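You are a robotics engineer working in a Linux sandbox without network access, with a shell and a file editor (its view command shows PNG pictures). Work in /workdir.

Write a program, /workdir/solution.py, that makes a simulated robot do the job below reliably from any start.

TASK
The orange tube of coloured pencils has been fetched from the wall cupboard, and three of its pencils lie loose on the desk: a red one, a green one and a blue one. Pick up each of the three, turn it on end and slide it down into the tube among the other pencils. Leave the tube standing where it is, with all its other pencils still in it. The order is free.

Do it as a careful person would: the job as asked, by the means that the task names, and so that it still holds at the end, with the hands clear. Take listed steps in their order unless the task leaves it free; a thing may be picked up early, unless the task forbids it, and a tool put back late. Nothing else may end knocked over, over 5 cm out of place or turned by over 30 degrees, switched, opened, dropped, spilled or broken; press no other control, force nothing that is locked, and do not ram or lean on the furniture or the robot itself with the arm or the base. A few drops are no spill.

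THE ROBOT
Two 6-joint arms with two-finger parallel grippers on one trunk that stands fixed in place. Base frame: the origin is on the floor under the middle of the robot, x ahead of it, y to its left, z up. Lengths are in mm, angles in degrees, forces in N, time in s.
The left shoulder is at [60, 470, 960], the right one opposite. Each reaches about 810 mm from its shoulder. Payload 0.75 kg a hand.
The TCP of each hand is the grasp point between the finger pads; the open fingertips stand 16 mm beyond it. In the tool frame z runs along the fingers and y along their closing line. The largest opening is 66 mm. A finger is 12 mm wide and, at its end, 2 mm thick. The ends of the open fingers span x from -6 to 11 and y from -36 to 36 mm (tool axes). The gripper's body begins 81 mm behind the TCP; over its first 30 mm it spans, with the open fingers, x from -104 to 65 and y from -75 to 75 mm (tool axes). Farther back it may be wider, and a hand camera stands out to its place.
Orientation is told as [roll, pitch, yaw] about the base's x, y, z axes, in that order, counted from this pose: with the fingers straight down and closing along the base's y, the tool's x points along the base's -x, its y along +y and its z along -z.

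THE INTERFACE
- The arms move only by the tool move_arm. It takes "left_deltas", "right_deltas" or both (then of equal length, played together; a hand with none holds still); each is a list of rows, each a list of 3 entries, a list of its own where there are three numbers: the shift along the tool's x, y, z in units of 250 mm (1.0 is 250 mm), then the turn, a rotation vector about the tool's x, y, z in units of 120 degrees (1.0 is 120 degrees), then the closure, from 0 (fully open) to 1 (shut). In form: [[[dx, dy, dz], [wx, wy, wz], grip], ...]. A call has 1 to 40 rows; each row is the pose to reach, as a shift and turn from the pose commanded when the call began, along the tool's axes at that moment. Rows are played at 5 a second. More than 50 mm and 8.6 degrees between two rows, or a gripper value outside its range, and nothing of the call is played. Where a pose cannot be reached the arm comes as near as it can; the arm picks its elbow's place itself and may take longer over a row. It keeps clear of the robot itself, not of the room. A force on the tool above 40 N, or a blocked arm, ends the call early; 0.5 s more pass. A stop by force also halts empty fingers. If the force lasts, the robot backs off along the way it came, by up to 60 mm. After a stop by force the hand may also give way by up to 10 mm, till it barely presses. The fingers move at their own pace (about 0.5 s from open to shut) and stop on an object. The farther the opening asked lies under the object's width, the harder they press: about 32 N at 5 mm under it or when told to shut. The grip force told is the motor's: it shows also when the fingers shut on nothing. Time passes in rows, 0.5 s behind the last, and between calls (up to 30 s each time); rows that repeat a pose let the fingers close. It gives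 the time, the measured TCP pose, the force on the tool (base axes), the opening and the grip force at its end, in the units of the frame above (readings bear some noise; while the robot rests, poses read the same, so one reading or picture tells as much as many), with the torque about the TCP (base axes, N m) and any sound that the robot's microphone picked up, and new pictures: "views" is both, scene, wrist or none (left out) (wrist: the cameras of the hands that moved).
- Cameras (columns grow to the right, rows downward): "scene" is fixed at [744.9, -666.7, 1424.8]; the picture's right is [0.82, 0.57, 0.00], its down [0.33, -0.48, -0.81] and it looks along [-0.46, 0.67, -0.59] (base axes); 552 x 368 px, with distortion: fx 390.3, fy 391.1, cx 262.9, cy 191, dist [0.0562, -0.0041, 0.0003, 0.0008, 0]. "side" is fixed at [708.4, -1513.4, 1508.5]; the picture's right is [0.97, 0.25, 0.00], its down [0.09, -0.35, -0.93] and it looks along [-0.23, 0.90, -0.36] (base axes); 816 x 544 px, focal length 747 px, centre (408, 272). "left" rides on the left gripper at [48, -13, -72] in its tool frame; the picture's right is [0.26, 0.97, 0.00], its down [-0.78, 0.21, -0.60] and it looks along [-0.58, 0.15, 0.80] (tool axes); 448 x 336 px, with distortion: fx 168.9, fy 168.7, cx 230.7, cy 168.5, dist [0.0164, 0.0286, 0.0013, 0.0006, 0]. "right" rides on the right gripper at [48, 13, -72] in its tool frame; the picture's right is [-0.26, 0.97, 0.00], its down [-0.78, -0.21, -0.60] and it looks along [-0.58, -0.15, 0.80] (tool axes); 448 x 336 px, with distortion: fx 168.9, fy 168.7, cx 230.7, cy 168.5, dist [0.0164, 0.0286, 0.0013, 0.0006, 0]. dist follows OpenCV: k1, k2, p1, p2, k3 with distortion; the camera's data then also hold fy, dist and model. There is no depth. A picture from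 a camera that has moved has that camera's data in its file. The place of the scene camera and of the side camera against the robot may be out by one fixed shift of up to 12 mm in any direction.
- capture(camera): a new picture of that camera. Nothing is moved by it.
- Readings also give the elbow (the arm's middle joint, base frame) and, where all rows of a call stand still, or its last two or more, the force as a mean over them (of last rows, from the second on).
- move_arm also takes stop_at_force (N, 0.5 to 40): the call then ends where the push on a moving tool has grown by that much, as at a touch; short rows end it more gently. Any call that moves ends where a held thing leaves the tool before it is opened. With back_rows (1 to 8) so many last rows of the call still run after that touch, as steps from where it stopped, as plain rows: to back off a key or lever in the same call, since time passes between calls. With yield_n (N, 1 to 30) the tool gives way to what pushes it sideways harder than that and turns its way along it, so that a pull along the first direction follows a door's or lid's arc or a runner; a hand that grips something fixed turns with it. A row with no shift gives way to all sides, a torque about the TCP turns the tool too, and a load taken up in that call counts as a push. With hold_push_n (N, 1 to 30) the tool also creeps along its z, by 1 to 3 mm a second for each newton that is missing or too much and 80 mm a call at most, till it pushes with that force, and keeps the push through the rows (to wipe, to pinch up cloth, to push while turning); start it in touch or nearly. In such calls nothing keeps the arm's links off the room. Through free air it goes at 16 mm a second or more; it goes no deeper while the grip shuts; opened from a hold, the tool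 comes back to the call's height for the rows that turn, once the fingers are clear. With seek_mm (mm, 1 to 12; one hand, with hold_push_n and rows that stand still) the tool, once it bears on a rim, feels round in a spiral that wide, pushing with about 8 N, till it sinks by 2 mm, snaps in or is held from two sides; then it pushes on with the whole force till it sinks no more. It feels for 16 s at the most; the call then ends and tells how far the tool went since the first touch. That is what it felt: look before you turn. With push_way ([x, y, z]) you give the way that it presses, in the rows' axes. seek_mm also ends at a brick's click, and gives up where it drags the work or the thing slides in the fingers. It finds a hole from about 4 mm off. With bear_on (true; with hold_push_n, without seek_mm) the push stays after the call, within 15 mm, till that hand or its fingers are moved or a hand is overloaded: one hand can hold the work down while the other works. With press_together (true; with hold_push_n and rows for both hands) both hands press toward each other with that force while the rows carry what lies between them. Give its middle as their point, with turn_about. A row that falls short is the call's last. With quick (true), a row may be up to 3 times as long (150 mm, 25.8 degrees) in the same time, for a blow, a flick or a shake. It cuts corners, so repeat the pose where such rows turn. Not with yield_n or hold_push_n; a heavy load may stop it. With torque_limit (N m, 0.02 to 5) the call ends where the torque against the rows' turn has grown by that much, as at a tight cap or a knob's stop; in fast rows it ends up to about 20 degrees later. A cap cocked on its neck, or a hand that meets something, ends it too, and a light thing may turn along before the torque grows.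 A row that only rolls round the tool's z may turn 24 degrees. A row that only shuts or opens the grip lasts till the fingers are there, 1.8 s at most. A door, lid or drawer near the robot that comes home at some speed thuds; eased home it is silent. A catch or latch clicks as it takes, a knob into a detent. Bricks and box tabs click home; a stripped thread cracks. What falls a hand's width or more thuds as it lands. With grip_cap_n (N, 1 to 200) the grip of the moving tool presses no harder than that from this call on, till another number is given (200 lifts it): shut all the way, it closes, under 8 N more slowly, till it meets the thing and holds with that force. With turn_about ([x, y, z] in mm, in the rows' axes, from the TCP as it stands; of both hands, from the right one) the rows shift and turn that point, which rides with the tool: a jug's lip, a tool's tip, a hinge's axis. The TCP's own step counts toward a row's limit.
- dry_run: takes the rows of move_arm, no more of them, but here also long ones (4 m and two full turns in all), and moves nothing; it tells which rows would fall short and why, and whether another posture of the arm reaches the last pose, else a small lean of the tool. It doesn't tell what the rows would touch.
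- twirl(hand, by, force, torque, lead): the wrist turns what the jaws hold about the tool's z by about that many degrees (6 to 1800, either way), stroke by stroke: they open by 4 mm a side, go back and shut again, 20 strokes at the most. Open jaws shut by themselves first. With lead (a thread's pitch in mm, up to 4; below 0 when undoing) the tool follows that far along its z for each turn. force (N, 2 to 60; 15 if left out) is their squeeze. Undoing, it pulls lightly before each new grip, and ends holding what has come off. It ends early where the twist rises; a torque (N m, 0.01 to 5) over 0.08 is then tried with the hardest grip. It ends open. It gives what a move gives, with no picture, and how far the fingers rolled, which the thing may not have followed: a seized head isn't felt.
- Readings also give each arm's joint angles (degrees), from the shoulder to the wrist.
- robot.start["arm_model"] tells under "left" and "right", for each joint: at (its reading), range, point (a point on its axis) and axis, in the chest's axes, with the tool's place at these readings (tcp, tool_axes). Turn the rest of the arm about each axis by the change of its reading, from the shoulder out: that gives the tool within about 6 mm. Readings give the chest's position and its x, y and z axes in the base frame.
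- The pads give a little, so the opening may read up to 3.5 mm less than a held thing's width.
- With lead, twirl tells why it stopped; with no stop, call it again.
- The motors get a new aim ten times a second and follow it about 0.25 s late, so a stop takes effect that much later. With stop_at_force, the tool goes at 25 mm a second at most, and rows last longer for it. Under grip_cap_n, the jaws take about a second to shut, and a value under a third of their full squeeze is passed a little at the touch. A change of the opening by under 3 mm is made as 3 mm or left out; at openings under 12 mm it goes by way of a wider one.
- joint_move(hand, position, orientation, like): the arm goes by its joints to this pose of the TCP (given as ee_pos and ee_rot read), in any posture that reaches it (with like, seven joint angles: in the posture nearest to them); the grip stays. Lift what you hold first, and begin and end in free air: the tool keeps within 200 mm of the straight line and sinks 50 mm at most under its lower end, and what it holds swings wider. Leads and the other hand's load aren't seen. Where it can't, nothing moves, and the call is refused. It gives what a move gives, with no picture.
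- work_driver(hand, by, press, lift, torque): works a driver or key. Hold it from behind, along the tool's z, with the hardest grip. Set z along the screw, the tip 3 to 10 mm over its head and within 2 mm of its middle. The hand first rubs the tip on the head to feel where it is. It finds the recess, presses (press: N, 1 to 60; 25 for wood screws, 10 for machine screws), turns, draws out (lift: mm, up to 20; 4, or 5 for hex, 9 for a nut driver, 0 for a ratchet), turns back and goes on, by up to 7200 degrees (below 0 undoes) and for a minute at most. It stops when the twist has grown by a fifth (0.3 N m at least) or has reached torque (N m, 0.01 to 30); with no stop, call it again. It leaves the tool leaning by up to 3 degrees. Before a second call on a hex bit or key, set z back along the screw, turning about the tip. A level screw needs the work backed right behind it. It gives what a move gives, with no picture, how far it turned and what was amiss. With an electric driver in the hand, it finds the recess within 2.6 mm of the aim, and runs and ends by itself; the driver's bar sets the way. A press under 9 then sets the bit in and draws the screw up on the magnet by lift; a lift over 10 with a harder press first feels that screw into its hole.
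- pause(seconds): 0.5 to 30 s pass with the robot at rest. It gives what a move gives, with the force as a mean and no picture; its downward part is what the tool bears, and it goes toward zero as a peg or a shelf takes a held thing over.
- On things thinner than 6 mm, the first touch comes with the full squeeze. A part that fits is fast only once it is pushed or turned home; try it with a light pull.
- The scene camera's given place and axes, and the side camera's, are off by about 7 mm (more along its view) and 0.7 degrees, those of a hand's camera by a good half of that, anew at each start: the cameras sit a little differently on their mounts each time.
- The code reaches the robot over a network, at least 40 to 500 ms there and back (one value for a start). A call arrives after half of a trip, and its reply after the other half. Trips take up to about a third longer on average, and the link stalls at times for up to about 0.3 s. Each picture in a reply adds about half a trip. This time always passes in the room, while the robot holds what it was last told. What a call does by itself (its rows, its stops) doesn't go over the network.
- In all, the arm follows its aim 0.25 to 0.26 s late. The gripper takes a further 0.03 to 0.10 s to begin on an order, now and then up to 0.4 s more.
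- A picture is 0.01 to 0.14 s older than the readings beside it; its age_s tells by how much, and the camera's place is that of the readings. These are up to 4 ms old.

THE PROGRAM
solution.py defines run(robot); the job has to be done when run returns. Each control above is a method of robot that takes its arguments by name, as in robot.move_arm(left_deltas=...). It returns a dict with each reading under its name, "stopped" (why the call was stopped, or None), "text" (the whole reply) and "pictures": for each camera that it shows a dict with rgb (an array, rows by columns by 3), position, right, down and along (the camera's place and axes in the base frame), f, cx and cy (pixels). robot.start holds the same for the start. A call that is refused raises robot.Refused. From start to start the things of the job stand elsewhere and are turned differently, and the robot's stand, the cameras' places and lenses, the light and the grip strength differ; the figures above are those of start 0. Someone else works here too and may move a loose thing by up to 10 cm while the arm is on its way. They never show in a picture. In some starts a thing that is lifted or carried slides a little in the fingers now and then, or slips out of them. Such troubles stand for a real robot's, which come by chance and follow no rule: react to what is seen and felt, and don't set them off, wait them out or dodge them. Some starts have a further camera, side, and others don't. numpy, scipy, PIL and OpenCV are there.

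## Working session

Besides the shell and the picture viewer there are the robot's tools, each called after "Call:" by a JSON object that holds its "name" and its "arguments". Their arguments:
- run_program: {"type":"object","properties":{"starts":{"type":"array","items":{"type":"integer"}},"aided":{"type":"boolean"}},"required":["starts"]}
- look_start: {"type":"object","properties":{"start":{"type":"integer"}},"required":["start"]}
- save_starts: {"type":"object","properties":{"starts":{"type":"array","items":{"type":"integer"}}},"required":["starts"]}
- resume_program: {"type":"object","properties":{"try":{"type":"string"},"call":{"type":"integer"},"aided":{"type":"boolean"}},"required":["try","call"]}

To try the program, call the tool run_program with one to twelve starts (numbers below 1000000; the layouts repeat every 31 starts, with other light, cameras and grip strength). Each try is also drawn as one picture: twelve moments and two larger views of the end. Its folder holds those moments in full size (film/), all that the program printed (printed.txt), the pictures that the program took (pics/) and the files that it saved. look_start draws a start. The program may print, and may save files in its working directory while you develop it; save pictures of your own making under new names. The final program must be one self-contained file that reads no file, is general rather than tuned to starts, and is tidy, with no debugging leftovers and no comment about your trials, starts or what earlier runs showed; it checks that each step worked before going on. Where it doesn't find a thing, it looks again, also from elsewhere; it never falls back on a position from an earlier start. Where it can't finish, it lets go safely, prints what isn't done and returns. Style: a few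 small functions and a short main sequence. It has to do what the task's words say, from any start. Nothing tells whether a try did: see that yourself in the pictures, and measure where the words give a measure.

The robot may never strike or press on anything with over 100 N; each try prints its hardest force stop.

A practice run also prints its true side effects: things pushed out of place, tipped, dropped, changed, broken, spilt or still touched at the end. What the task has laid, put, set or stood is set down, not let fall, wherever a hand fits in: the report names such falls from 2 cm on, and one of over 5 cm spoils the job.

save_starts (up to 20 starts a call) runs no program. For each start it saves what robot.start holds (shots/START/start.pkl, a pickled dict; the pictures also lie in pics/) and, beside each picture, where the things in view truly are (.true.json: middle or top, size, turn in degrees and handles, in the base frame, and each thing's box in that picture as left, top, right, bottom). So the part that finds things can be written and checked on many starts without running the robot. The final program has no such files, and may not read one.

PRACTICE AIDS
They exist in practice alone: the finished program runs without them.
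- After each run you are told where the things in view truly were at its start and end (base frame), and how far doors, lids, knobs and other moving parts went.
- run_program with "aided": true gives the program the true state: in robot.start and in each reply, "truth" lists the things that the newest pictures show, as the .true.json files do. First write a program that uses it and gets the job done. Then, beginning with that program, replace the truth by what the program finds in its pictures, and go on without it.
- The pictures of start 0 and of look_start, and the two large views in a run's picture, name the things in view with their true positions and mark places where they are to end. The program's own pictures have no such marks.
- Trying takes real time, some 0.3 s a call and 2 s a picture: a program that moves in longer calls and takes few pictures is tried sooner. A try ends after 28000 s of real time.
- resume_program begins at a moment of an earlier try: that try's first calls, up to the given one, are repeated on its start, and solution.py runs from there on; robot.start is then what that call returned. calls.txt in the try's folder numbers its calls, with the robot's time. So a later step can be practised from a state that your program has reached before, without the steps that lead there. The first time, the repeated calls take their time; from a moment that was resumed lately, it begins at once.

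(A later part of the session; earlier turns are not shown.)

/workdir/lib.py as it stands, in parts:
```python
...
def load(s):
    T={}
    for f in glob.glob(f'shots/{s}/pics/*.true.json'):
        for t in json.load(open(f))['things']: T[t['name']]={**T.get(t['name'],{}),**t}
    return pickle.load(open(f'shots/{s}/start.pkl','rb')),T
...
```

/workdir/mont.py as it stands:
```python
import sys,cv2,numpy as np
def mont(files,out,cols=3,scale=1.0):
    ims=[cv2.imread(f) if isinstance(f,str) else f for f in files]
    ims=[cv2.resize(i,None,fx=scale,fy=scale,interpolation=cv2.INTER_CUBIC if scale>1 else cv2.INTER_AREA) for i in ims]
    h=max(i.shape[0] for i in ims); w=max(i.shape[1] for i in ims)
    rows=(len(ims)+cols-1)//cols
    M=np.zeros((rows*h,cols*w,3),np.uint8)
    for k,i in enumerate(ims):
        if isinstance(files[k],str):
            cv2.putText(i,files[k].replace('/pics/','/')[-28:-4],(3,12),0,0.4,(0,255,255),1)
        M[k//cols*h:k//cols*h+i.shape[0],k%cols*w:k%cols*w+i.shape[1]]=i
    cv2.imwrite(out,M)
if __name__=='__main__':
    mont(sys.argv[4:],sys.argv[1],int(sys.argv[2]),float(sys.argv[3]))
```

```bash
cd /workdir; ls runs/003_start1 runs/003_start1/*/ | head -60; head -50 runs/003_start1/printed.txt | cut -c1-260
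```

```text
runs/003_start1:
calls.txt
film
film.png
log.pkl
pics
printed.txt
solution.py

runs/003_start1/film/:
00_0s.png
01_5s.png
02_10s.png
03_17s.png
04_22s.png
05_23s.png
06_29s.png
07_35s.png
08_41s.png
09_43s.png
10_45s.png
11_45s.png

runs/003_start1/pics/:
000_left.json
000_left.png
000_right.json
000_right.png
000_scene.json
000_scene.png
000_side.json
000_side.png
001_right.json
001_right.png
002_right.json
002_right.png
003_right.json
003_right.png
008_left.json
008_left.png
010_left.json
010_left.png
012_side.json
012_side.png
017_left.json
017_left.png
020_left.json
020_left.png
020_scene.json
020_scene.png
021_side.json
021_side.png
023_left.json
023_left.png
038_left.json
038_left.png
043_left.json
043_left.png
044_left.json
044_left.png
[{'name': 'bright red coloured pencil', 'centre': [385.0, 215.0, 753.0], 'size': [7.0, 8.0, 175.0], 'yaw': 90.0, 'tilt': 90, 'foot_top_z': [750.0, 757.0]}, {'name': 'pencil tube', 'centre': [382.0, 25.0, 833.0], 'size': [58.0, 58.0, 166.0], 'yaw': 104.0, 'tilt
1 right grip t 1.0 cmd [ 299.3 -190.1 1102.6] err [-0.3  0.3 -0.1] [ 0.1  0.1 -0. ] F [1.3, 2.8, 3.5] w 33.0 0.1 q [49.5, 2.8, 0.0, 78.4, 0.1, 99.4, 49.4] None
2 right grip t 2.1 cmd [ 299.3 -190.1 1102.6] err [ 0.1 -0.1 -0.2] [0. 0. 0.] F [1.1, 1.3, 0.7] w 8.0 0.0 q [49.5, 2.8, 0.0, 78.5, 0.0, 99.4, 49.4] None
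3 right grip t 3.1 cmd [ 299.3 -190.1 1102.6] err [-0.1  0.1 -0.1] [0. 0. 0.] F [-1.1, 0.5, -0.4] w 0.0 26.0 q [49.5, 2.8, 0.0, 78.4, 0.1, 99.4, 49.4] None
time_s: 3.1
left_ee_pos: [284.1, 61.9, 1101.0]
left_ee_rot: [0.7, 0.3, -0.1]
left_ft_force: [4.0, -8.7, 6.9]
left_mean force: [5.31, -9.48, 7.48]
left_torque: [0.22, 0.22, 0.01]
left_width: 65.9
left_grasp_force: 0.0
left_joint angles: [61.3, 25.8, 0.0, 45.4, 0.0, 109.6, 61.1]
left_elbow: [149.1, 308.1, 1204.0]
right_ee_pos: [299.2, -190.0, 1102.5]
right_ee_rot: [-0.5, 0.4, 0.1]
right_ft_force: [-1.1, 0.5, -0.4]
right_mean force: [-1.13, -1.0, -2.28]
right_torque: [0.06, -0.16, -0.02]
right_width: 0.0
right_grasp_force: 26.0
right_joint angles: [49.5, 2.8, 0.0, 78.4, 0.1, 99.4, 49.4]
right_elbow: [108.0, -414.2, 1257.0]
right joints allow a turn about the tool's z of: [120.0, -220.0]
chest position: [-0.0, -0.1, 960.1]
chest axes: [[1.0, 0.0, 0.0], [0.0, 1.0, 0.0], [0.0, 0.0, 1.0]]
4 right  t 4.3 cmd [ 300.1 -280.1 1100.1] err [ 0.9  4.7 -2.7] [-0.4  0.8  0.1] F [9.4, 8.7, 7.5] w 65.9 0.1 q [38.8, -8.5, 0.0, 92.5, 0.2, 97.0, 38.7] None
5 right  t 5.2 cmd [ 299.1 -284.7 1102.7] err [-0.3  3.5 -2.3] [-0.2  0.8 -0.1] F [9.6, 8.1, 7.1] w 65.9 0.1 q [38.2, -10.1, 0.0, 93.5, 0.2, 96.5, 38.4] None
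6 left  t 6.5 cmd [ 410.    12.  1004.4] err [-80.3  33.6  64.6] [-4.1 -9.1 31.2] F [-7.3, 10.7, -4.3] w 65.9 0.0 q [56.8, 45.7, 0.0, 16.2, 2.4, 123.3, 39.4] None
7 left  t 7.3 cmd [490.1 -21.5 939.5] err [-157.5   67.7  126.7] [ -8.1 -17.6  61.1] F [-5.4, 6.8, -1.5] w 65.9 0.0 q [56.4, 47.3, 0.0, 13.8, 2.7, 124.5, 37.9] None
8 left  t 9.1 cmd [567.2 -55.6 832.3] err [-139.4  155.8  138.7] [ -6.4 -16.9  60.6] F [16.2, -17.6, 3.6] w 65.9 0.0 q [45.8, 33.8, 0.0, 57.3, -1.5, 87.4, 56.7] None
9 left  t 10.5 cmd [ 549.2 -143.6  820.3] err [-96.5 225.1 167.7] [-12.6 -27.8 100.2] F [-12.4, 10.4, -2.7] w 65.9 0.1 q [44.5, 53.7, 0.0, 17.2, 0.4, 111.5, 34.5] None
taken ['stopped', 'text', 'taken', 'truth', 'pictures']
11 left  t 13.3 cmd [481.5 -10.1 852.3] err [-144.     0.1   91.6] [-11.4 -28.2  99.8] F [-5.7, 13.1, -3.5] w 65.9 0.0 q [64.6, 39.2, 0.0, 54.1, -13.1, 81.8, 116.4] None
12 left  t 16.9 cmd [529.  214.9 928.4] err [-428.4 -231.1   -1.5] [-12.9 -28.4 100.8] F [-3.0, 21.2, -3.6] w 65.9 0.1 q [82.3, 37.5, 0.0, 60.3, 7.1, 93.8, 32.8] None
13 left  t 18.9 cmd [813.4 511.1 901.5] err [-893.8 -398.4  -49.9] [ -1.5 -14.4  75.8] F [-2.0, -12.3, 1.6] w 65.9 0.1 q [115.2, 23.2, 0.0, 100.5, -7.7, 67.9, 105.0] None
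14 left  t 21.1 cmd [1278.8  678.4  949.9] err [-1397.2  -304.3   -41.7] [ -3.2 -19.4 109.3] F [-10.3, -13.9, -0.4] w 65.3 0.0 q [154.7, -17.6, 0.0, 139.1, -3.3, 64.1, 99.4] None
15 left  t 22.0 cmd [1782.2  584.3  851.7] err [-1900.7  -209.9    56.7] [-2.1 -6.  33. ] F [-9.6, -13.5, -0.9] w 65.3 0.0 q [154.8, -17.7, 0.0, 139.2, -3.3, 64.1, 99.4] None
16 left  t 22.8 cmd [2285.7  489.9  753.3] err [-2404.   -115.    155.7] [ -4.3 -11.8  66.1] F [-11.8, -14.4, 1.4] w 65.0 0.1 q [154.8, -18.0, 0.0, 139.3, -3.3, 64.1, 99.4] None
18 left  t 23.8 cmd [2789.   395.   629.3] err [-2906.3   -14.8   278.8] [-1.2 -6.3 33.4] F [-7.9, -4.8, -1.7] w 33.0 0.1 q [155.1, -18.0, 0.0, 139.6, -2.2, 64.4, 99.6] None
19 left  t 24.6 cmd [3291.3  294.8  506.2] err [-3395.5    87.6   403.2] [ -3.1 -10.7  66. ] F [-13.5, -11.8, 4.9] w 31.7 0.1 q [155.1, -22.1, 0.0, 142.6, -3.2, 63.8, 99.1] None
20 left down t 25.8 cmd [3291.3  294.8  503.2] err [-3394.5    88.1   405.5] [ -3.1 -10.8  65.7] F [-13.0, -11.4, 5.0] w 31.7 0.1 q [155.1, -22.2, 0.0, 142.8, -3.2, 63.8, 98.8] None
21 left down t 26.8 cmd [3291.3  294.8  500.2] err [-3394.3    88.1   408.5] [ -3.1 -10.8  65.7] F [-13.3, -12.1, 4.7] w 31.7 0.1 q [155.1, -22.3, 0.0, 142.8, -3.2, 63.8, 98.8] None
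22 left down t 27.6 cmd [3291.3  294.8  497.2] err [-3394.2    88.1   411.5] [ -3.1 -10.8  65.7] F [-13.3, -11.7, 5.6] w 31.7 0.0 q [155.1, -22.3, 0.0, 142.9, -3.2, 63.8, 98.8] None
23 left down t 28.8 cmd [3291.3  294.8  494.2] err [-3394.2    88.1   414.4] [ -3.1 -10.7  65.6] F [-11.3, -9.7, 10.1] w 32.0 0.1 q [155.1, -22.3, 0.0, 142.9, -3.2, 63.8, 98.7] None
24 left down t 30.0 cmd [3291.3  294.8  491.2] err [-3393.8    88.1   416.7] [ -3.1 -10.6  65.6] F [-11.5, -12.1, 12.2] w 32.0 0.1 q [155.1, -22.4, 0.0, 143.1, -3.3, 63.6, 98.7] None
25 left down t 31.2 cmd [3291.3  294.8  488.2] err [-3393.6    88.1   419.6] [ -3.1 -10.6  65.6] F [-11.3, -10.6, 11.4] w 32.0 0.1 q [155.0, -22.4, 0.0, 143.1, -3.3, 63.5, 98.7] None
26 left down t 32.0 cmd [3291.3  294.8  485.2] err [-3393.6    88.1   422.5] [ -3.1 -10.6  65.6] F [-11.7, -11.8, 11.0] w 32.0 0.1 q [155.0, -22.4, 0.0, 143.1, -3.3, 63.5, 98.7] None
27 left down t 32.8 cmd [3291.3  294.8  482.2] err [-3393.5    88.1   425.4] [ -3.1 -10.6  65.6] F [-10.4, -11.4, 11.1] w 32.0 0.0 q [155.0, -22.4, 0.0, 143.1, -3.3, 63.5, 98.7] None
28 left down t 33.6 cmd [3291.3  294.8  479.2] err [-3393.4    88.1   428.4] [ -3.1 -10.6  65.6] F [-10.3, -11.3, 10.6] w 31.7 0.0 q [155.0, -22.4, 0.0, 143.2, -3.3, 63.5, 98.7] None
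```

```bash
cd /workdir && python3 -c "
import pickle
L=pickle.load(open('runs/003_start1/log.pkl','rb'))
print(L[6][2]['text']); print([k for k in L[6][2]])
"; head -12 runs/003_start1/calls.txt | cut -c1-200; python3 mont.py v/a.png 3 1.2 runs/003_start1/pics/00{0,1,2,3}_right.png runs/003_start1/pics/0{08,10}_left.png
```

```text
time_s: 6.5
left_ee_pos: [329.7, 45.6, 1069.0]
left_ee_rot: [1.7, 5.3, -18.4]
left_ft_force: [-7.3, 10.7, -4.3]
left_torque: [-0.2, -0.27, 0.07]
left_width: 65.9
left_grasp_force: 0.0
left_joint angles: [56.8, 45.7, 0.0, 16.2, 2.4, 123.3, 39.4]
left_elbow: [200.1, 255.0, 1127.1]
left hand out of reach, approached as far as the arm can: row 4 (row 4: joint 5 at its end (1 is at the shoulder); short by 22.0 mm and 7.0 degrees)
right_ee_pos: [299.0, -281.7, 1100.5]
right_ee_rot: [0.2, -0.1, -0.2]
right_ft_force: [6.6, 7.4, 4.9]
right_torque: [-0.18, 0.41, -0.03]
right_width: 65.9
right_grasp_force: 0.0
right_joint angles: [38.1, -10.2, 0.0, 93.6, 0.2, 96.5, 38.3]
right_elbow: [63.9, -466.9, 1266.0]
left joints allow a turn about the tool's z of: [210.0, -130.0]
chest position: [-0.0, -0.1, 960.1]
chest axes: [[1.0, 0.0, 0.0], [0.0, 1.0, 0.0], [0.0, 0.0, 1.0]]
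['stopped', 'text', 'time_s', 'left_ee_pos', 'left_ee_rot', 'left_ft_force', 'left_torque', 'left_width', 'left_grasp_force', 'left_joint angles', 'left_elbow', 'left hand out of reach, approached as far as the arm can', 'right_ee_pos', 'right_ee_rot', 'right_ft_force', 'right_torque', 'right_width', 'right_grasp_force', 'right_joint angles', 'right_elbow', "left joints allow a turn about the tool's z of", 'chest position', 'chest axes', 'truth', 'pictures']
1 1.0 s move_arm
2 2.1 s move_arm
3 3.1 s move_arm
4 4.3 s move_arm
5 5.2 s move_arm
6 6.5 s move_arm
7 7.3 s move_arm
8 9.1 s move_arm
9 10.5 s move_arm
10 10.7 s capture
11 13.3 s move_arm
12 16.9 s move_arm
```

View /workdir/v/a.png

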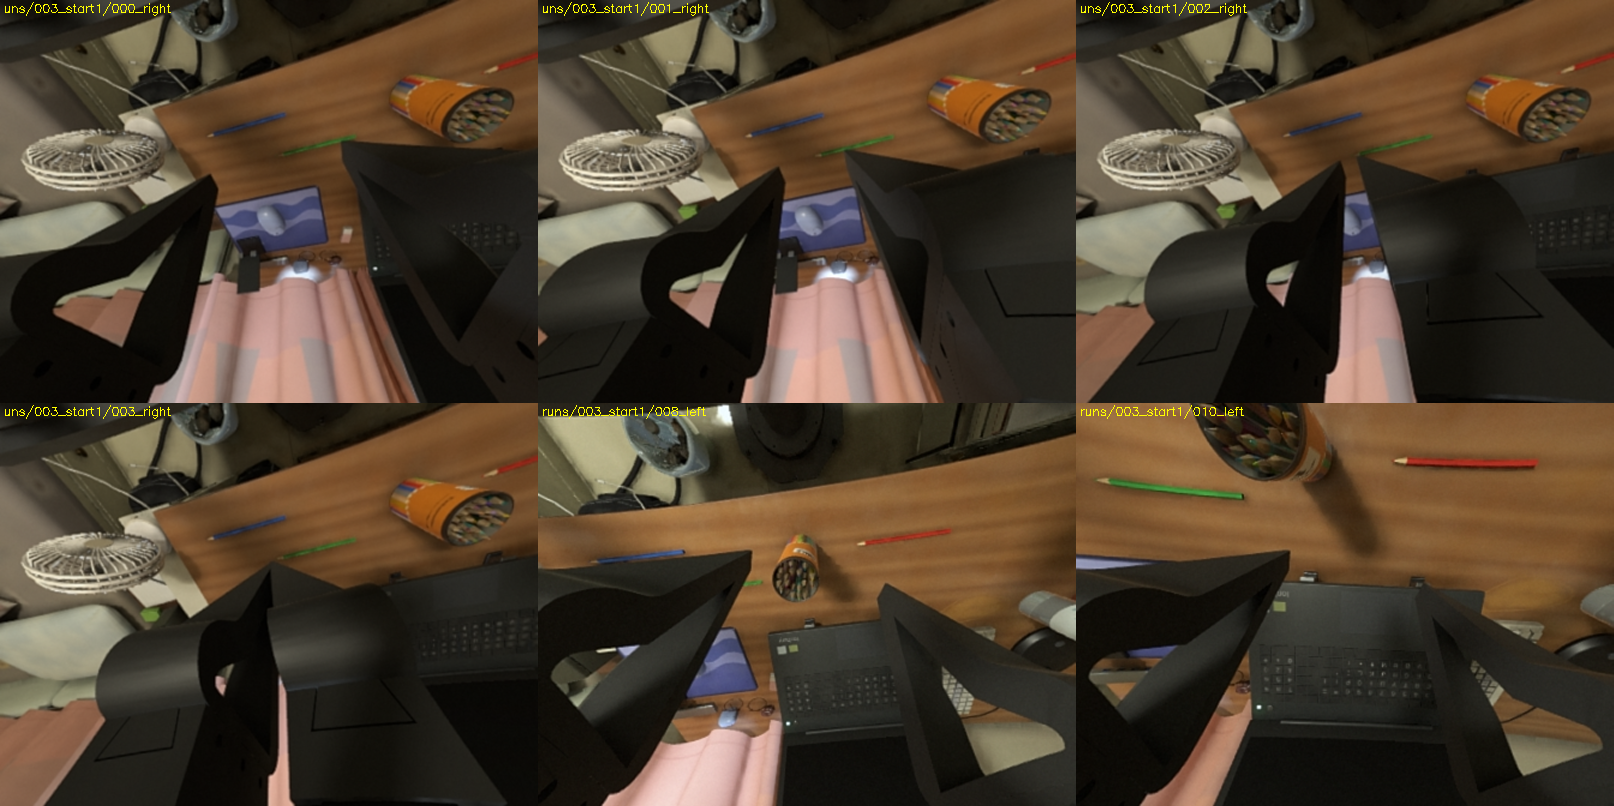

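View /workdir/runs/003_start1/pics/012_side.png

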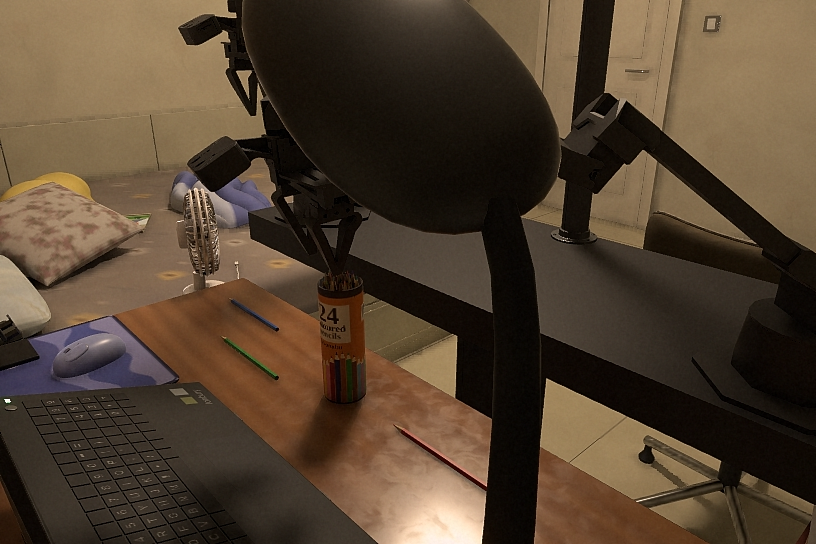

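```bash
cd /workdir && cat > base_exp.py <<'E'
import pickle, numpy as np, cv2
from scipy.spatial.transform import Rotation as Rot
DOWN=np.diag([-1.,1,-1])
np.set_printoptions(precision=2,suppress=True,linewidth=200)
def unit(v): v=np.asarray(v,float); return v/np.linalg.norm(v)
def rot(a,d): return Rot.from_euler(a,d,degrees=True).as_matrix()
TT=np.array([[0,0,1.],[0,1,0],[-1,0,0]])
UP,FORE,HAND,BEND=305.85,300.,199.7,11.22
LO=np.array([-175,-104,2,-175,-105,-175.]); HI=np.array([175,70,178,175,126,175.])
def sg(side): return -1 if side=='left' else 1
def shoulder(side): return np.array([60,-470.*sg(side),960])
def fk(side,q):
    s=sg(side); A=rot('z',s*q[0]); B=A@rot('y',q[1]+q[2]-90)
    R=B@rot('x',s*q[3])@rot('y',q[4])@rot('x',s*q[5])@TT
    return shoulder(side)+A@rot('y',q[1]+BEND)@[0,0,UP]+B[:,0]*FORE+R[:,2]*HAND,R
def ik(side,p,R,check=True):
    s=sg(side); w=p-R[:,2]*HAND-shoulder(side); r=np.hypot(w[0],w[1]); d=np.linalg.norm(w)
    if d>UP+FORE-1: raise ValueError(f'far {d}')
    h=np.degrees(np.arctan2(w[1],w[0])); el=np.degrees(np.arctan2(w[2],r))
    a=np.degrees(np.arccos((UP**2+d*d-FORE**2)/(2*UP*d))); b=np.degrees(np.arccos((FORE**2+d*d-UP**2)/(2*FORE*d)))
    q2=90-el-a-BEND; q3=90-(el-b)-q2
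    M=(rot('z',h)@rot('y',q2+q3-90)).T@R@TT.T
    q=np.array([s*h,q2,q3,s*np.degrees(np.arctan2(M[1,0],-M[2,0])),np.degrees(np.arccos(M[0,0])),s*np.degrees(np.arctan2(M[0,1],M[0,2]))])
    if check and (np.any(q<LO) or np.any(q>HI)): raise ValueError(f'limit {q}')
    return q
def frame(z,x):
    z=unit(z); y=unit(np.cross(z,x)); return np.array([np.cross(y,z),y,z]).T
def aim(az,dip): return rot('z',az)@rot('y',dip)@[1,0,0]
class Log:
    def __init__(s,robot): s.r=robot; s.log=[('start',{},robot.start)]; s.start=robot.start; s.Refused=robot.Refused; s.last=robot.start; s.extra=[]
    def __getattr__(s,n):
        def f(**k):
            o=getattr(s.r,n)(**k); s.log.append((n,k,o))
            if 'left_ee_pos' in o: s.last=o
            return o
        return f
    def save(s): pickle.dump(s.log,open('log.pkl','wb')); pickle.dump(s.extra,open('extra.pkl','wb'))
class Arm:
    def __init__(s,r,side):
        s.r=r; s.side=side; s.grip=1-r.start[side+'_width']/66; s.grip=min(1,max(0,s.grip)); s.cp,s.cR=s.pose()
        if r.start[side+'_grasp_force']>3: s.grip=1
    def pose(s):
        o=s.r.last
        return np.array(o[s.side+'_ee_pos']),rot('xyz',o[s.side+'_ee_rot'])@DOWN
    def q(s): return ik(s.side,*s.pose(),False)
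    def cq(s): return ik(s.side,s.cp,s.cR,False)
    def rep(s,o,tag):
        q,Q=s.pose()
        s.r.extra.append((len(s.r.log)-1,s.side,tag,s.cq(),s.q(),s.cp,q,o[s.side+'_ft_force']))
        print(len(s.r.log)-1,s.side[0],tag,'t',o['time_s'],'p',q,'err',(q-s.cp).round(1),'q',s.q().round(),'dq',s.q()-s.cq(),'F',o.get(s.side+'_mean force',o[s.side+'_ft_force']),'w',o[s.side+'_width'],o[s.side+'_grasp_force'],o['stopped'] or '',[v for k,v in o.items() if 'reach' in k] or '')
    def jm(s,p,R,tag='jm'):
        p=np.array(p,float); q=ik(s.side,p,R)
        o=s.r.joint_move(hand=s.side,position=list(p),orientation=list(Rot.from_matrix(R@DOWN).as_euler('xyz',degrees=True)),like=list(np.insert(q,2,0)))
        s.cp,s.cR=p,R; s.rep(o,tag); return o
    def rows(s,poses,grip=None,tag='',**k):
        if grip is not None: s.grip=grip
        rows=[[list(s.cR.T@(p-s.cp)/250),list(Rot.from_matrix(s.cR.T@R).as_rotvec(degrees=True)/120),s.grip] for p,R in poses]
        o=s.r.move_arm(**{s.side+'_deltas':rows},**k)
        s.cp,s.cR=poses[-1]; s.rep(o,tag); return o
    def cmd(s,p,R,grip=None,step=30,ang=6,hold=0,**k):
        p=np.array(p,float); ik(s.side,p,R)
        w=Rot.from_matrix(s.cR.T@R).as_rotvec()
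        n=int(max(1,np.ceil(np.linalg.norm(p-s.cp)/step),np.ceil(np.degrees(np.linalg.norm(w))/ang)))
        return s.rows([(s.cp+(p-s.cp)*t,s.cR@Rot.from_rotvec(w*t).as_matrix()) for t in list(np.arange(1,n+1)/n)+[1]*hold],grip,**k)
    def goto(s,p,R,n=2,**k):
        p=np.array(p,float)
        for i in range(n):
            q,Q=s.pose()
            o=s.cmd(s.cp+p-q if i else p,R@Q.T@s.cR if i else R,**(k if i==n-1 else {a:b for a,b in k.items() if a!='views'}))
        return o
def truth(o,name):
    for t in o.get('truth',[]):
        if name in t['name']: return t
def run(robot):
    r=Log(robot)
    try: main(r)
    finally: r.save()
E
python3 -c "
from base_exp import *
L=pickle.load(open('runs/003_start1/log.pkl','rb'))
for i in (0,4,8,11,14,38):
  for sd in ('left','right'):
    o=L[i][2]; q=np.delete(o[sd+'_joint angles'],2); p,R=fk(sd,q); Rm=rot('xyz',o[sd+'_ee_rot'])@DOWN
    print(p-o[sd+'_ee_pos'],Rot.from_matrix(R@Rm.T).as_rotvec(degrees=True),ik(sd,np.array(o[sd+'_ee_pos']),Rm,False)-q)
"
cat base_exp.py - > solution.py <<'E'
def main(r):
    L,R=Arm(r,'left'),Arm(r,'right')
    tube=np.array([382,25,916.])
    R.jm([300,-280,1100],DOWN)
    Rt=frame(aim(-50,72),-aim(-50,0))
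    L.jm(tube+[0,0,170]-Rt@[48,-13,-72],Rt); r.capture(camera='left')
    o=L.goto(tube+[0,0,120]-Rt@[48,-13,-72],Rt,views='wrist')
    o=L.goto(tube+[0,0,220]-Rt@[48,-13,-72],Rt)
    Rg=rot('z',90)@DOWN
    L.jm([385,280,1020],Rg)
    L.goto([385,280,900],Rg,views='wrist')
    L.goto([385,280,810],Rg,views='both')
    L.goto([385,280,785],Rg,views='wrist',grip=0.5)
    for i in range(12):
        L.cmd(L.cp+[0,0,-3],L.cR,hold=2,tag='down')
    r.capture(camera='left')
    for i in range(3):
        L.cmd(L.cp+[0,0,3],L.cR,hold=2,tag='up')
    o=L.cmd(L.cp,L.cR,1.0,views='wrist',tag='shut')
    o=L.cmd(L.cp+[0,0,150],L.cR,views='both',tag='lift'); print(truth(o,'bright red'))
    o=L.cmd(L.cp+[0,0,180],L.cR,views='both',tag='lift'); print(truth(o,'bright red'))
    Ri=frame(aim(-20,10),[0,0,-1])
    L.jm(tube+[0,60,200],Ri)
    o=L.cmd(L.cp,L.cR,views='both'); print(truth(o,'bright red'))
    q0=L.cq()
    for a in list(np.arange(0.25,2.1,0.25))+list(np.arange(1.75,-2.1,-0.25))+list(np.arange(-1.5,0.1,0.5)):
        L.rows([fk('left',q0+a*np.array([1,1,1,2,2,2]))],tag=f'step {a}')
    for i in range(3): L.rep(r.pause(seconds=3),'pause')
E
```

```text
[ 0.22  0.24 -0.52] [0.09 0.03 0.  ] [ 0.03 -0.02 -0.08  0.01  0.    0.03]
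[0.   0.29 0.35] [ 0.04 -0.01 -0.  ] [-0.02 -0.03  0.1  -0.02 -0.03 -0.02]
[-0.62 -0.09  0.3 ] [ 0.    0.09 -0.1 ] [-0.04 -0.01  0.07 -0.08 -0.11  0.03]
[-0.32 -0.2  -0.2 ] [-0.07  0.1   0.02] [-0.   -0.01 -0.03 -0.01 -0.09  0.02]
[-0.47 -0.44 -0.13] [-0.05  0.12 -0.14] [-0.02 -0.03  0.03 -0.12 -0.04  0.12]
[ 0.02 -0.08 -0.11] [-0.02  0.07  0.02] [ 0.03 -0.03  0.01 -0.03 -0.04  0.05]
[-0.01  0.05 -0.13] [ 0.01  0.05 -0.06] [ 0.02 -0.01 -0.01 -0.05 -0.    0.08]
[-0.4  -0.11 -0.11] [-0.02  0.07  0.02] [-0.01  0.03 -0.05 -0.03 -0.04  0.01]
[-0.23  0.02  0.51] [ 0.01 -0.01 -0.15] [-0.04  0.02  0.1   0.   -0.12  0.12]
[-0.    0.18  0.33] [ 0.03 -0.05  0.01] [-0.04  0.01  0.05  0.01 -0.   -0.02]
[ 0.03  0.06 -0.1 ] [0.05 0.04 0.03] [ 0.04  0.03 -0.05 -0.07  0.03 -0.03]
[ 0.08  0.1  -0.44] [-0.05  0.09  0.11] [ 0.01 -0.08 -0.   -0.02 -0.02  0.11]
```

Call:
{"name": "run_program", "arguments": {"starts": [1], "aided": true}}

```text
start 1: the program crashed; ended at 1 s after 1 calls; force stops 0; side effects: none; picture: runs/004_start1/film.png
truly, at the start (base frame, mm): bright red coloured pencil middle [385.0, 215.0, 753.0], turned 90.0 degrees; pencil tube middle [382.0, 25.0, 833.0], turned 104.0 degrees; grass green coloured pencil middle [435.0, -154.0, 753.0], turned 90.0 degrees; royal blue coloured pencil middle [355.0, -285.0, 753.0], turned 90.0 degrees; dark purple coloured pencil middle [361.0, 24.0, 840.0], turned -177.0 degrees; teal coloured pencil middle [366.0, 39.0, 840.0], turned 138.0 degrees; lilac coloured pencil middle [372.0, 31.0, 841.0], turned 149.0 degrees; light pink coloured pencil middle [363.0, 16.0, 839.0], turned -155.0 degrees; peach coloured pencil middle [371.0, 22.0, 840.0], turned -166.0 degrees; dark brown coloured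 pencil middle [368.0, 9.0, 841.0], turned -132.0 degrees; lemon yellow coloured pencil middle [381.0, 46.0, 839.0], turned 93.0 degrees; ochre coloured pencil middle [376.0, 15.0, 841.0], turned -121.0 degrees; navy blue coloured pencil middle [379.0, 36.0, 839.0], turned 104.0 degrees; bright orange coloured pencil middle [389.0, 45.0, 840.0], turned 70.0 degrees; dark green coloured pencil middle [388.0, 35.0, 840.0], turned 59.0 degrees; black coloured pencil middle [375.0, 5.0, 840.0], turned -110.0 degrees
truly, at the end (base frame, mm): bright red coloured pencil middle [385.0, 215.0, 753.0], turned 90.0 degrees; pencil tube middle [382.0, 25.0, 833.0], turned 104.0 degrees; grass green coloured pencil middle [435.0, -154.0, 753.0], turned 90.0 degrees; royal blue coloured pencil middle [355.0, -285.0, 753.0], turned 90.0 degrees; dark purple coloured pencil middle [361.0, 24.0, 840.0], turned -177.0 degrees; teal coloured pencil middle [366.0, 39.0, 840.0], turned 138.0 degrees; lilac coloured pencil middle [372.0, 31.0, 841.0], turned 149.0 degrees; light pink coloured pencil middle [363.0, 16.0, 839.0], turned -155.0 degrees; dark brown coloured pencil middle [368.0, 9.0, 841.0], turned -132.0 degrees; lemon yellow coloured pencil middle [381.0, 46.0, 839.0], turned 93.0 degrees; ochre coloured pencil middle [376.0, 15.0, 841.0], turned -121.0 degrees; navy blue coloured pencil middle [379.0, 36.0, 839.0], turned 104.0 degrees; dark green coloured pencil middle [388.0, 35.0, 840.0], turned 59.0 degrees; black coloured pencil middle [375.0, 5.0, 840.0], turned -110.0 degrees; magenta coloured pencil middle [385.0, 13.0, 840.0], turned -76.0 degrees; mint coloured pencil middle [393.0, 28.0, 841.0], turned 14.0 degrees
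1 r jm t 1.1 p [ 301.7 -276.1 1092.3] err [ 1.7  3.9 -7.7] q [39. -8. 93. -0. 96. 39.] dq [ 0.38  1.49 -0.06 -0.01 -0.01  0.37] F [9.2, 8.5, 7.2] w 65.9 0.1  
Traceback (most recent call last):
  File "solution.py", line 76, in run
    try: main(r)
         ~~~~^^^
  File "solution.py", line 83, in main
    L.jm(tube+[0,0,170]-Rt@[48,-13,-72],Rt); r.capture(camera='left')
    ~~~~^^^^^^^^^^^^^^^^^^^^^^^^^^^^^^^^^^^
  File "solution.py", line 52, in jm
    p=np.array(p,float); q=ik(s.side,p,R)
                           ~~^^^^^^^^^^^^
  File "solution.py", line 18, in ik
    if d>UP+FORE-1: raise ValueError(f'far {d}')
                    ^^^^^^^^^^^^^^^^^^^^^^^^^^^^
ValueError: far 613.5687235045591
```

```bash
cd /workdir && python3 -c "
from base_exp import *
tube=np.array([382,25,916.])
def t(side,p,R):
    try: return ik(side,np.array(p,float),R).round()
    except ValueError as e: return e
for az in (-130,-110,-90,-20,0,20):
  for dip in (40,55,65):
    Rt=frame(aim(az,dip),[0,0,1])
    print(az,dip,[t('left',tube+[0,0,h]-Rt@[48,-13,-72],Rt) for h in (170,130)])
Rg=rot('z',90)@DOWN
print([t('left',[385,280,z],Rg) for z in (760,1020,1090)])
Rg=rot('z',-90)@DOWN
print([t('left',[385,158,z],Rg) for z in (760,1020,1090)])
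for az in (-130,-110,-90,-20,0,20):
  for up in (1,-1):
    Ri=frame(aim(az,0),[0,0,up]); print(az,up,[t('left',tube+[0,0,h],Ri) for h in (200,110,25)])
"
```

```text
-130 40 [array([41., 35., 62., 50., 85., 85.]), array([41., 37., 67., 51., 81., 80.])]
-130 55 [array([42., 35., 57., 35., 87., 91.]), array([42., 36., 63., 35., 82., 87.])]
-130 65 [array([44., 35., 53., 25., 90., 94.]), array([44., 35., 60., 25., 83., 91.])]
-110 40 [array([42., 26., 78., 52., 64., 93.]), array([42., 28., 82., 55., 60., 87.])]
-110 55 [array([ 44.,  26.,  71.,  34.,  70., 106.]), array([ 44.,  28.,  77.,  35.,  65., 101.])]
-110 65 [array([ 45.,  27.,  66.,  23.,  76., 112.]), array([ 45.,  28.,  72.,  24.,  70., 109.])]
-90 40 [array([ 46.,  20.,  88.,  50.,  44., 107.]), array([46., 22., 92., 56., 40., 99.])]
-90 55 [array([ 47.,  20.,  81.,  28.,  55., 126.]), array([ 47.,  22.,  86.,  31.,  49., 121.])]
-90 65 [array([ 48.,  22.,  75.,  18.,  65., 133.]), array([ 48.,  23.,  80.,  19.,  59., 131.])]
-20 40 [array([  65.,   22.,   84.,  -49.,   45., -109.]), array([  65.,   25.,   88.,  -55.,   41., -101.])]
-20 55 [array([  63.,   23.,   76.,  -28.,   57., -126.]), array([  63.,   25.,   81.,  -30.,   51., -122.])]
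-20 65 [array([  62.,   25.,   70.,  -18.,   67., -134.]), array([  62.,   26.,   75.,  -19.,   61., -131.])]
0 40 [array([ 67.,  30.,  71., -51.,  65., -96.]), array([ 67.,  32.,  75., -53.,  61., -91.])]
0 55 [array([  65.,   31.,   64.,  -33.,   72., -108.]), array([  65.,   32.,   69.,  -35.,   67., -104.])]
0 65 [array([  64.,   32.,   58.,  -23.,   79., -114.]), array([  64.,   33.,   65.,  -23.,   72., -111.])]
20 40 [array([ 68.,  41.,  52., -50.,  86., -89.]), array([ 68.,  42.,  57., -51.,  82., -84.])]
20 55 [array([ 66.,  41.,  45., -35.,  90., -95.]), array([ 66.,  42.,  53., -35.,  84., -91.])]
20 65 [array([ 64.,  43.,  40., -25.,  95., -98.]), array([ 64.,  42.,  49., -25.,  87., -95.])]
[array([ 30.,  28., 114.,  -0.,  38., 120.]), array([ 30.,   4.,  93.,  -0.,  83., 120.]), array([ 30.,   4.,  80.,  -0.,  97., 120.])]
[array([ 44.,  37.,  95.,  -0.,  48., -46.]), array([ 44.,  18.,  73.,  -0.,  89., -46.]), array([ 44.,  20.,  57.,  -0., 103., -46.])]
-130 1 [array([33., 40., 57., 89., 97., 83.]), array([33., 45., 65., 88., 97., 70.]), array([33., 54., 66., 86., 96., 60.])]
-130 -1 [array([ 33.,  40.,  57.,  89.,  97., -97.]), array([  33.,   45.,   65.,   88.,   97., -110.]), array([  33.,   54.,   66.,   86.,   96., -120.])]
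-110 1 [array([33., 25., 82., 94., 77., 72.]), array([33., 32., 89., 97., 79., 58.]), array([33., 42., 90., 99., 80., 47.])]
-110 -1 [array([  33.,   25.,   82.,   94.,   77., -108.]), array([  33.,   32.,   89.,   97.,   79., -122.]), array([  33.,   42.,   90.,   99.,   80., -133.])]
-90 1 [array([ 37.,  14., 100., 107.,  56.,  61.]), array([ 37.,  23., 106., 115.,  62.,  45.]), array([ 37.,  34., 107., 121.,  68.,  32.])]
-90 -1 [array([  37.,   14.,  100.,  107.,   56., -119.]), array([  37.,   23.,  106.,  115.,   62., -135.]), array([  37.,   34.,  107.,  121.,   68., -148.])]
-20 1 [array([  70.,   13.,  101., -109.,   54.,  -60.]), array([  70.,   22.,  107., -118.,   60.,  -43.]), array([  70.,   33.,  108., -123.,   67.,  -31.])]
-20 -1 [array([  70.,   13.,  101., -109.,   54.,  120.]), array([  70.,   22.,  107., -118.,   60.,  137.]), array([  70.,   33.,  108., -123.,   67.,  149.])]
0 1 [array([ 75.,  24.,  84., -95.,  75., -71.]), array([ 75.,  31.,  91., -98.,  77., -57.]), array([  75.,   41.,   92., -101.,   79.,  -46.])]
0 -1 [array([ 75.,  24.,  84., -95.,  75., 109.]), array([ 75.,  31.,  91., -98.,  77., 123.]), array([  75.,   41.,   92., -101.,   79.,  134.])]
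20 1 [array([ 75.,  39.,  59., -89.,  95., -82.]), array([ 75.,  44.,  67., -88.,  95., -69.]), array([ 75.,  52.,  69., -87.,  95., -59.])]
20 -1 [array([ 75.,  39.,  59., -89.,  95.,  98.]), array([ 75.,  44.,  67., -88.,  95., 111.]), array([ 75.,  52.,  69., -87.,  95., 121.])]
```

```bash
cd /workdir && python3 -c "
from base_exp import *
tube=np.array([382,25,916.])
def t(side,p,R):
    try: return ik(side,np.array(p,float),R).round()
    except ValueError as e: return e
for az in (0,20,40,60,80,100,120,140):
    R=frame(aim(az,0),[0,0,1]); c=tube-aim(az,0)*135+[0,0,80]
    print(az,t('right',c-R@[48,13,-72],R))
"
cat base_exp.py - > solution.py <<'E'
def main(r):
    L,R=Arm(r,'left'),Arm(r,'right')
    tube=np.array([382,25,916.])
    R.jm([300,-280,1100],DOWN)
    Rt=frame(aim(-10,60),[0,0,1])
    L.jm(tube+[0,0,220]-Rt@[48,-13,-72],Rt)
    o=L.goto(tube+[0,0,170]-Rt@[48,-13,-72],Rt,views='wrist')
    o=L.goto(tube+[0,0,135]-Rt@[48,-13,-72],Rt,views='both')
    o=L.goto(tube+[0,0,220]-Rt@[48,-13,-72],Rt)
    Rg=rot('z',90)@DOWN
    L.jm([385,280,1020],Rg)
    L.goto([385,280,900],Rg,views='wrist')
    L.goto([385,280,810],Rg,views='both')
    L.goto([385,280,785],Rg,views='wrist',grip=0.3)
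    for i in range(12):
        L.cmd(L.cp+[0,0,-3],L.cR,hold=2,tag='down')
    r.capture(camera='left')
    for i in range(3):
        L.cmd(L.cp+[0,0,3],L.cR,hold=2,tag='up')
    o=L.cmd(L.cp,L.cR,1.0,views='wrist',tag='shut')
    o=L.cmd(L.cp+[0,0,150],L.cR,views='both',tag='lift'); print(truth(o,'bright red'))
    o=L.cmd(L.cp+[0,0,180],L.cR,views='both',tag='lift'); print(truth(o,'bright red'))
    Ri=frame(aim(-20,0),[0,0,-1])
    L.jm(tube+[0,100,240],Ri)
    o=L.cmd(L.cp,L.cR,views='both'); print(truth(o,'bright red'))
    q0=L.cq()
    for a in list(np.arange(0.25,2.1,0.25))+list(np.arange(1.75,-2.1,-0.25))+list(np.arange(-1.5,0.1,0.5)):
        L.rows([fk('left',q0+a*np.array([1,1,1,2,2,2]))],tag=f'step {a}')
    for i in range(3): L.rep(r.pause(seconds=3),'pause')
    o=L.goto(tube+[0,0,200],Ri,views='both'); print(truth(o,'bright red'))
    for az in (70,100,130):
        Q=frame(aim(az,0),[0,0,1]); c=tube-aim(az,0)*135+[0,0,80]
        if az==70: R.jm(c-Q@[48,13,-72]+[0,-60,60],Q)
        o=R.goto(c-Q@[48,13,-72],Q,views='both'); print(truth(o,'bright red'))
E
```

```text
0 [ 83.  48.  76. -94.  84. -56.]
20 [  80.   35.  103. -113.   71.  -38.]
40 [  72.   27.  120. -144.   62.  -19.]
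60 limit [ 56.79  24.48 125.74 176.3   60.27   1.84]
80 [ 42.  27. 119. 137.  64.  22.]
100 [ 33.  36. 102. 108.  74.  40.]
120 [31. 48. 75. 90. 90. 56.]
140 limit [ 31.55  75.9   19.33  88.26 108.37  84.49]
```

Call:
{"name": "run_program", "arguments": {"starts": [1], "aided": true}}

```text
start 1: the program ran to its end; ended at 95 s after 76 calls; force stops 1, the hardest at 40 N; side effects: pencil is still touched; picture: runs/005_start1/film.png
truly, at the start (base frame, mm): bright red coloured pencil middle [385.0, 215.0, 753.0], turned 90.0 degrees; pencil tube middle [382.0, 25.0, 833.0], turned 104.0 degrees; grass green coloured pencil middle [435.0, -154.0, 753.0], turned 90.0 degrees; royal blue coloured pencil middle [355.0, -285.0, 753.0], turned 90.0 degrees; dark purple coloured pencil middle [361.0, 24.0, 840.0], turned -177.0 degrees; teal coloured pencil middle [366.0, 39.0, 840.0], turned 138.0 degrees; lilac coloured pencil middle [372.0, 31.0, 841.0], turned 149.0 degrees; light pink coloured pencil middle [363.0, 16.0, 839.0], turned -155.0 degrees; peach coloured pencil middle [371.0, 22.0, 840.0], turned -166.0 degrees; dark brown coloured pencil middle [368.0, 9.0, 841.0], turned -132.0 degrees; lemon yellow coloured pencil middle [381.0, 46.0, 839.0], turned 93.0 degrees; ochre coloured pencil middle [376.0, 15.0, 841.0], turned -121.0 degrees; navy blue coloured pencil middle [379.0, 36.0, 839.0], turned 104.0 degrees; bright orange coloured pencil middle [389.0, 45.0, 840.0], turned 70.0 degrees; dark green coloured pencil middle [388.0, 35.0, 840.0], turned 59.0 degrees; black coloured pencil middle [375.0, 5.0, 840.0], turned -110.0 degrees
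truly, at the end (base frame, mm): bright red coloured pencil middle [411.0, 36.0, 1045.0], turned -45.0 degrees; pencil tube middle [382.0, 25.0, 833.0], turned 104.0 degrees; grass green coloured pencil middle [435.0, -154.0, 753.0], turned 90.0 degrees; royal blue coloured pencil middle [355.0, -285.0, 753.0], turned 90.0 degrees; grey coloured pencil middle [383.0, 4.0, 841.0], turned -87.0 degrees; white coloured pencil middle [391.0, 6.0, 840.0], turned -65.0 degrees; dark red coloured pencil middle [398.0, 11.0, 839.0], turned -42.0 degrees; sky blue coloured pencil middle [402.0, 18.0, 841.0], turned -20.0 degrees; magenta coloured pencil middle [385.0, 13.0, 840.0], turned -76.0 degrees; black coloured pencil middle [375.0, 5.0, 840.0], turned -110.0 degrees; ochre coloured pencil middle [376.0, 15.0, 841.0], turned -121.0 degrees; light brown coloured pencil middle [392.0, 19.0, 839.0], turned -31.0 degrees; dark brown coloured pencil middle [368.0, 9.0, 841.0], turned -132.0 degrees; lime green coloured pencil middle [403.0, 26.0, 840.0], turned 3.0 degrees; mint coloured pencil middle [393.0, 28.0, 841.0], turned 14.0 degrees; beige coloured pencil middle [401.0, 34.0, 841.0], turned 25.0 degrees
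truly, parts that move: lamp head turns from 0 (shut) to 60 (open) degrees: 0 at the start, 0 to 0 on the way, 0 at the end; fan rotor turns from 0 (shut) to 360 (open) degrees: -0 at the start, -0 to -0 on the way, -0 at the end
.39] w 5.8 33.2  
66 l pause t 78.0 p [ 383.2  125.5 1152.4] err [ 1.2  0.5 -3.6] q [  64.   -6.  117. -110.   48.  119.] dq [-0.29  0.11  0.27  0.   -0.45 -0.09] F [0.74, 2.11, 3.29] w 5.8 33.3  
67 l pause t 81.6 p [ 383.   125.3 1151.4] err [ 1.   0.3 -4.6] q [  64.   -6.  117. -110.   48.  119.] dq [-0.19  0.22  0.29  0.11 -0.27 -0.12] F [0.05, 2.4, 2.67] w 5.8 32.8  
68 l  t 83.0 p [ 382.1   28.2 1107.8] err [ 0.1  3.2 -8.2] q [  70.   13.  102. -109.   54.  120.] dq [-0.17 -0.12  1.2   0.18 -0.29  0.18] F [-2.4, 14.0, -0.8] w 5.8 32.5  
69 l  t 83.8 p [ 382.8   23.7 1114.1] err [  0.9   1.9 -10.1] q [  70.   14.  101. -109.   55.  120.] dq [-0.15  0.31  0.88  0.35 -0.1   0.17] F [-3.7, 13.5, 0.1] w 5.8 32.9  
{'name': 'bright red coloured pencil', 'centre': [411.0, 38.0, 1043.0], 'size': [7.0, 8.0, 175.0], 'yaw': -45.0, 'tilt': 179, 'foot_top_z': [956.0, 1131.0]}
70 r jm t 87.5 p [ 348.9  -89.6 1007.2] err [ 0.7  0.2 -0.8] q [ 41.  10. 132. 144.  58.  21.] dq [-0.3   0.31 -0.25 -0.75  0.3   0.37] F [2.9, -1.0, 4.6] w 65.9 0.0  
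71 r  t 88.7 p [346.2 -33.1 941.1] err [-2.  -3.3 -6.9] q [ 49.  25. 125. 155.  61.  12.] dq [-0.23  0.01  0.78 -0.62 -0.52  0.31] F [-5.1, -7.7, 6.8] w 65.9 0.0  
72 r  t 89.7 p [348.6 -29.3 946.7] err [-1.7 -2.9 -8.2] q [ 49.  26. 124. 156.  62.  12.] dq [-0.16  0.42  0.7  -0.31 -0.    0.19] F [-5.9, -8.3, 6.1] w 65.9 0.2  
{'name': 'bright red coloured pencil', 'centre': [411.0, 37.0, 1044.0], 'size': [7.0, 8.0, 175.0], 'yaw': -45.0, 'tilt': 179, 'foot_top_z': [957.0, 1132.0]}
73 r  t 91.6 p [377.4 -39.2 940.7] err [-2.7  0.1 -7.3] q [ 34.  36. 103. 108.  74.  39.] dq [ 0.31  0.18  0.96  0.46 -0.74 -0.67] F [-11.5, -6.3, 6.3] w 65.9 0.1  
74 r  t 92.4 p [380.1 -40.  945.6] err [-2.8 -0.6 -9.7] q [ 33.  36. 102. 107.  75.  40.] dq [ 0.17  0.5   0.84  0.07 -0.49 -0.37] F [-11.0, -5.0, 3.7] w 65.9 0.1  
{'name': 'bright red coloured pencil', 'centre': [411.0, 36.0, 1045.0], 'size': [7.0, 8.0, 175.0], 'yaw': -45.0, 'tilt': 179, 'foot_top_z': [957.0, 1132.0]}
75 r  t 94.1 p [411.2 -31.2 939.7] err [-1.3  0.4 -8.3] q [31. 58. 57. 86. 98. 66.] dq [ 0.09  0.37  0.85 -0.18 -0.51 -0.15] F [-17.7, -9.5, 5.1] w 65.9 0.1  
76 r  t 94.9 p [412.2 -31.1 945.3] err [ -1.7   0.9 -11. ] q [31. 58. 56. 86. 99. 66.] dq [ 0.18  0.87  0.23 -0.49 -0.3   0.14] F [-16.7, -9.3, 3.6] w 65.9 0.0  
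{'name': 'bright red coloured pencil', 'centre': [411.0, 36.0, 1045.0], 'size': [7.0, 8.0, 175.0], 'yaw': -45.0, 'tilt': 179, 'foot_top_z': [957.0, 1132.0]}
```

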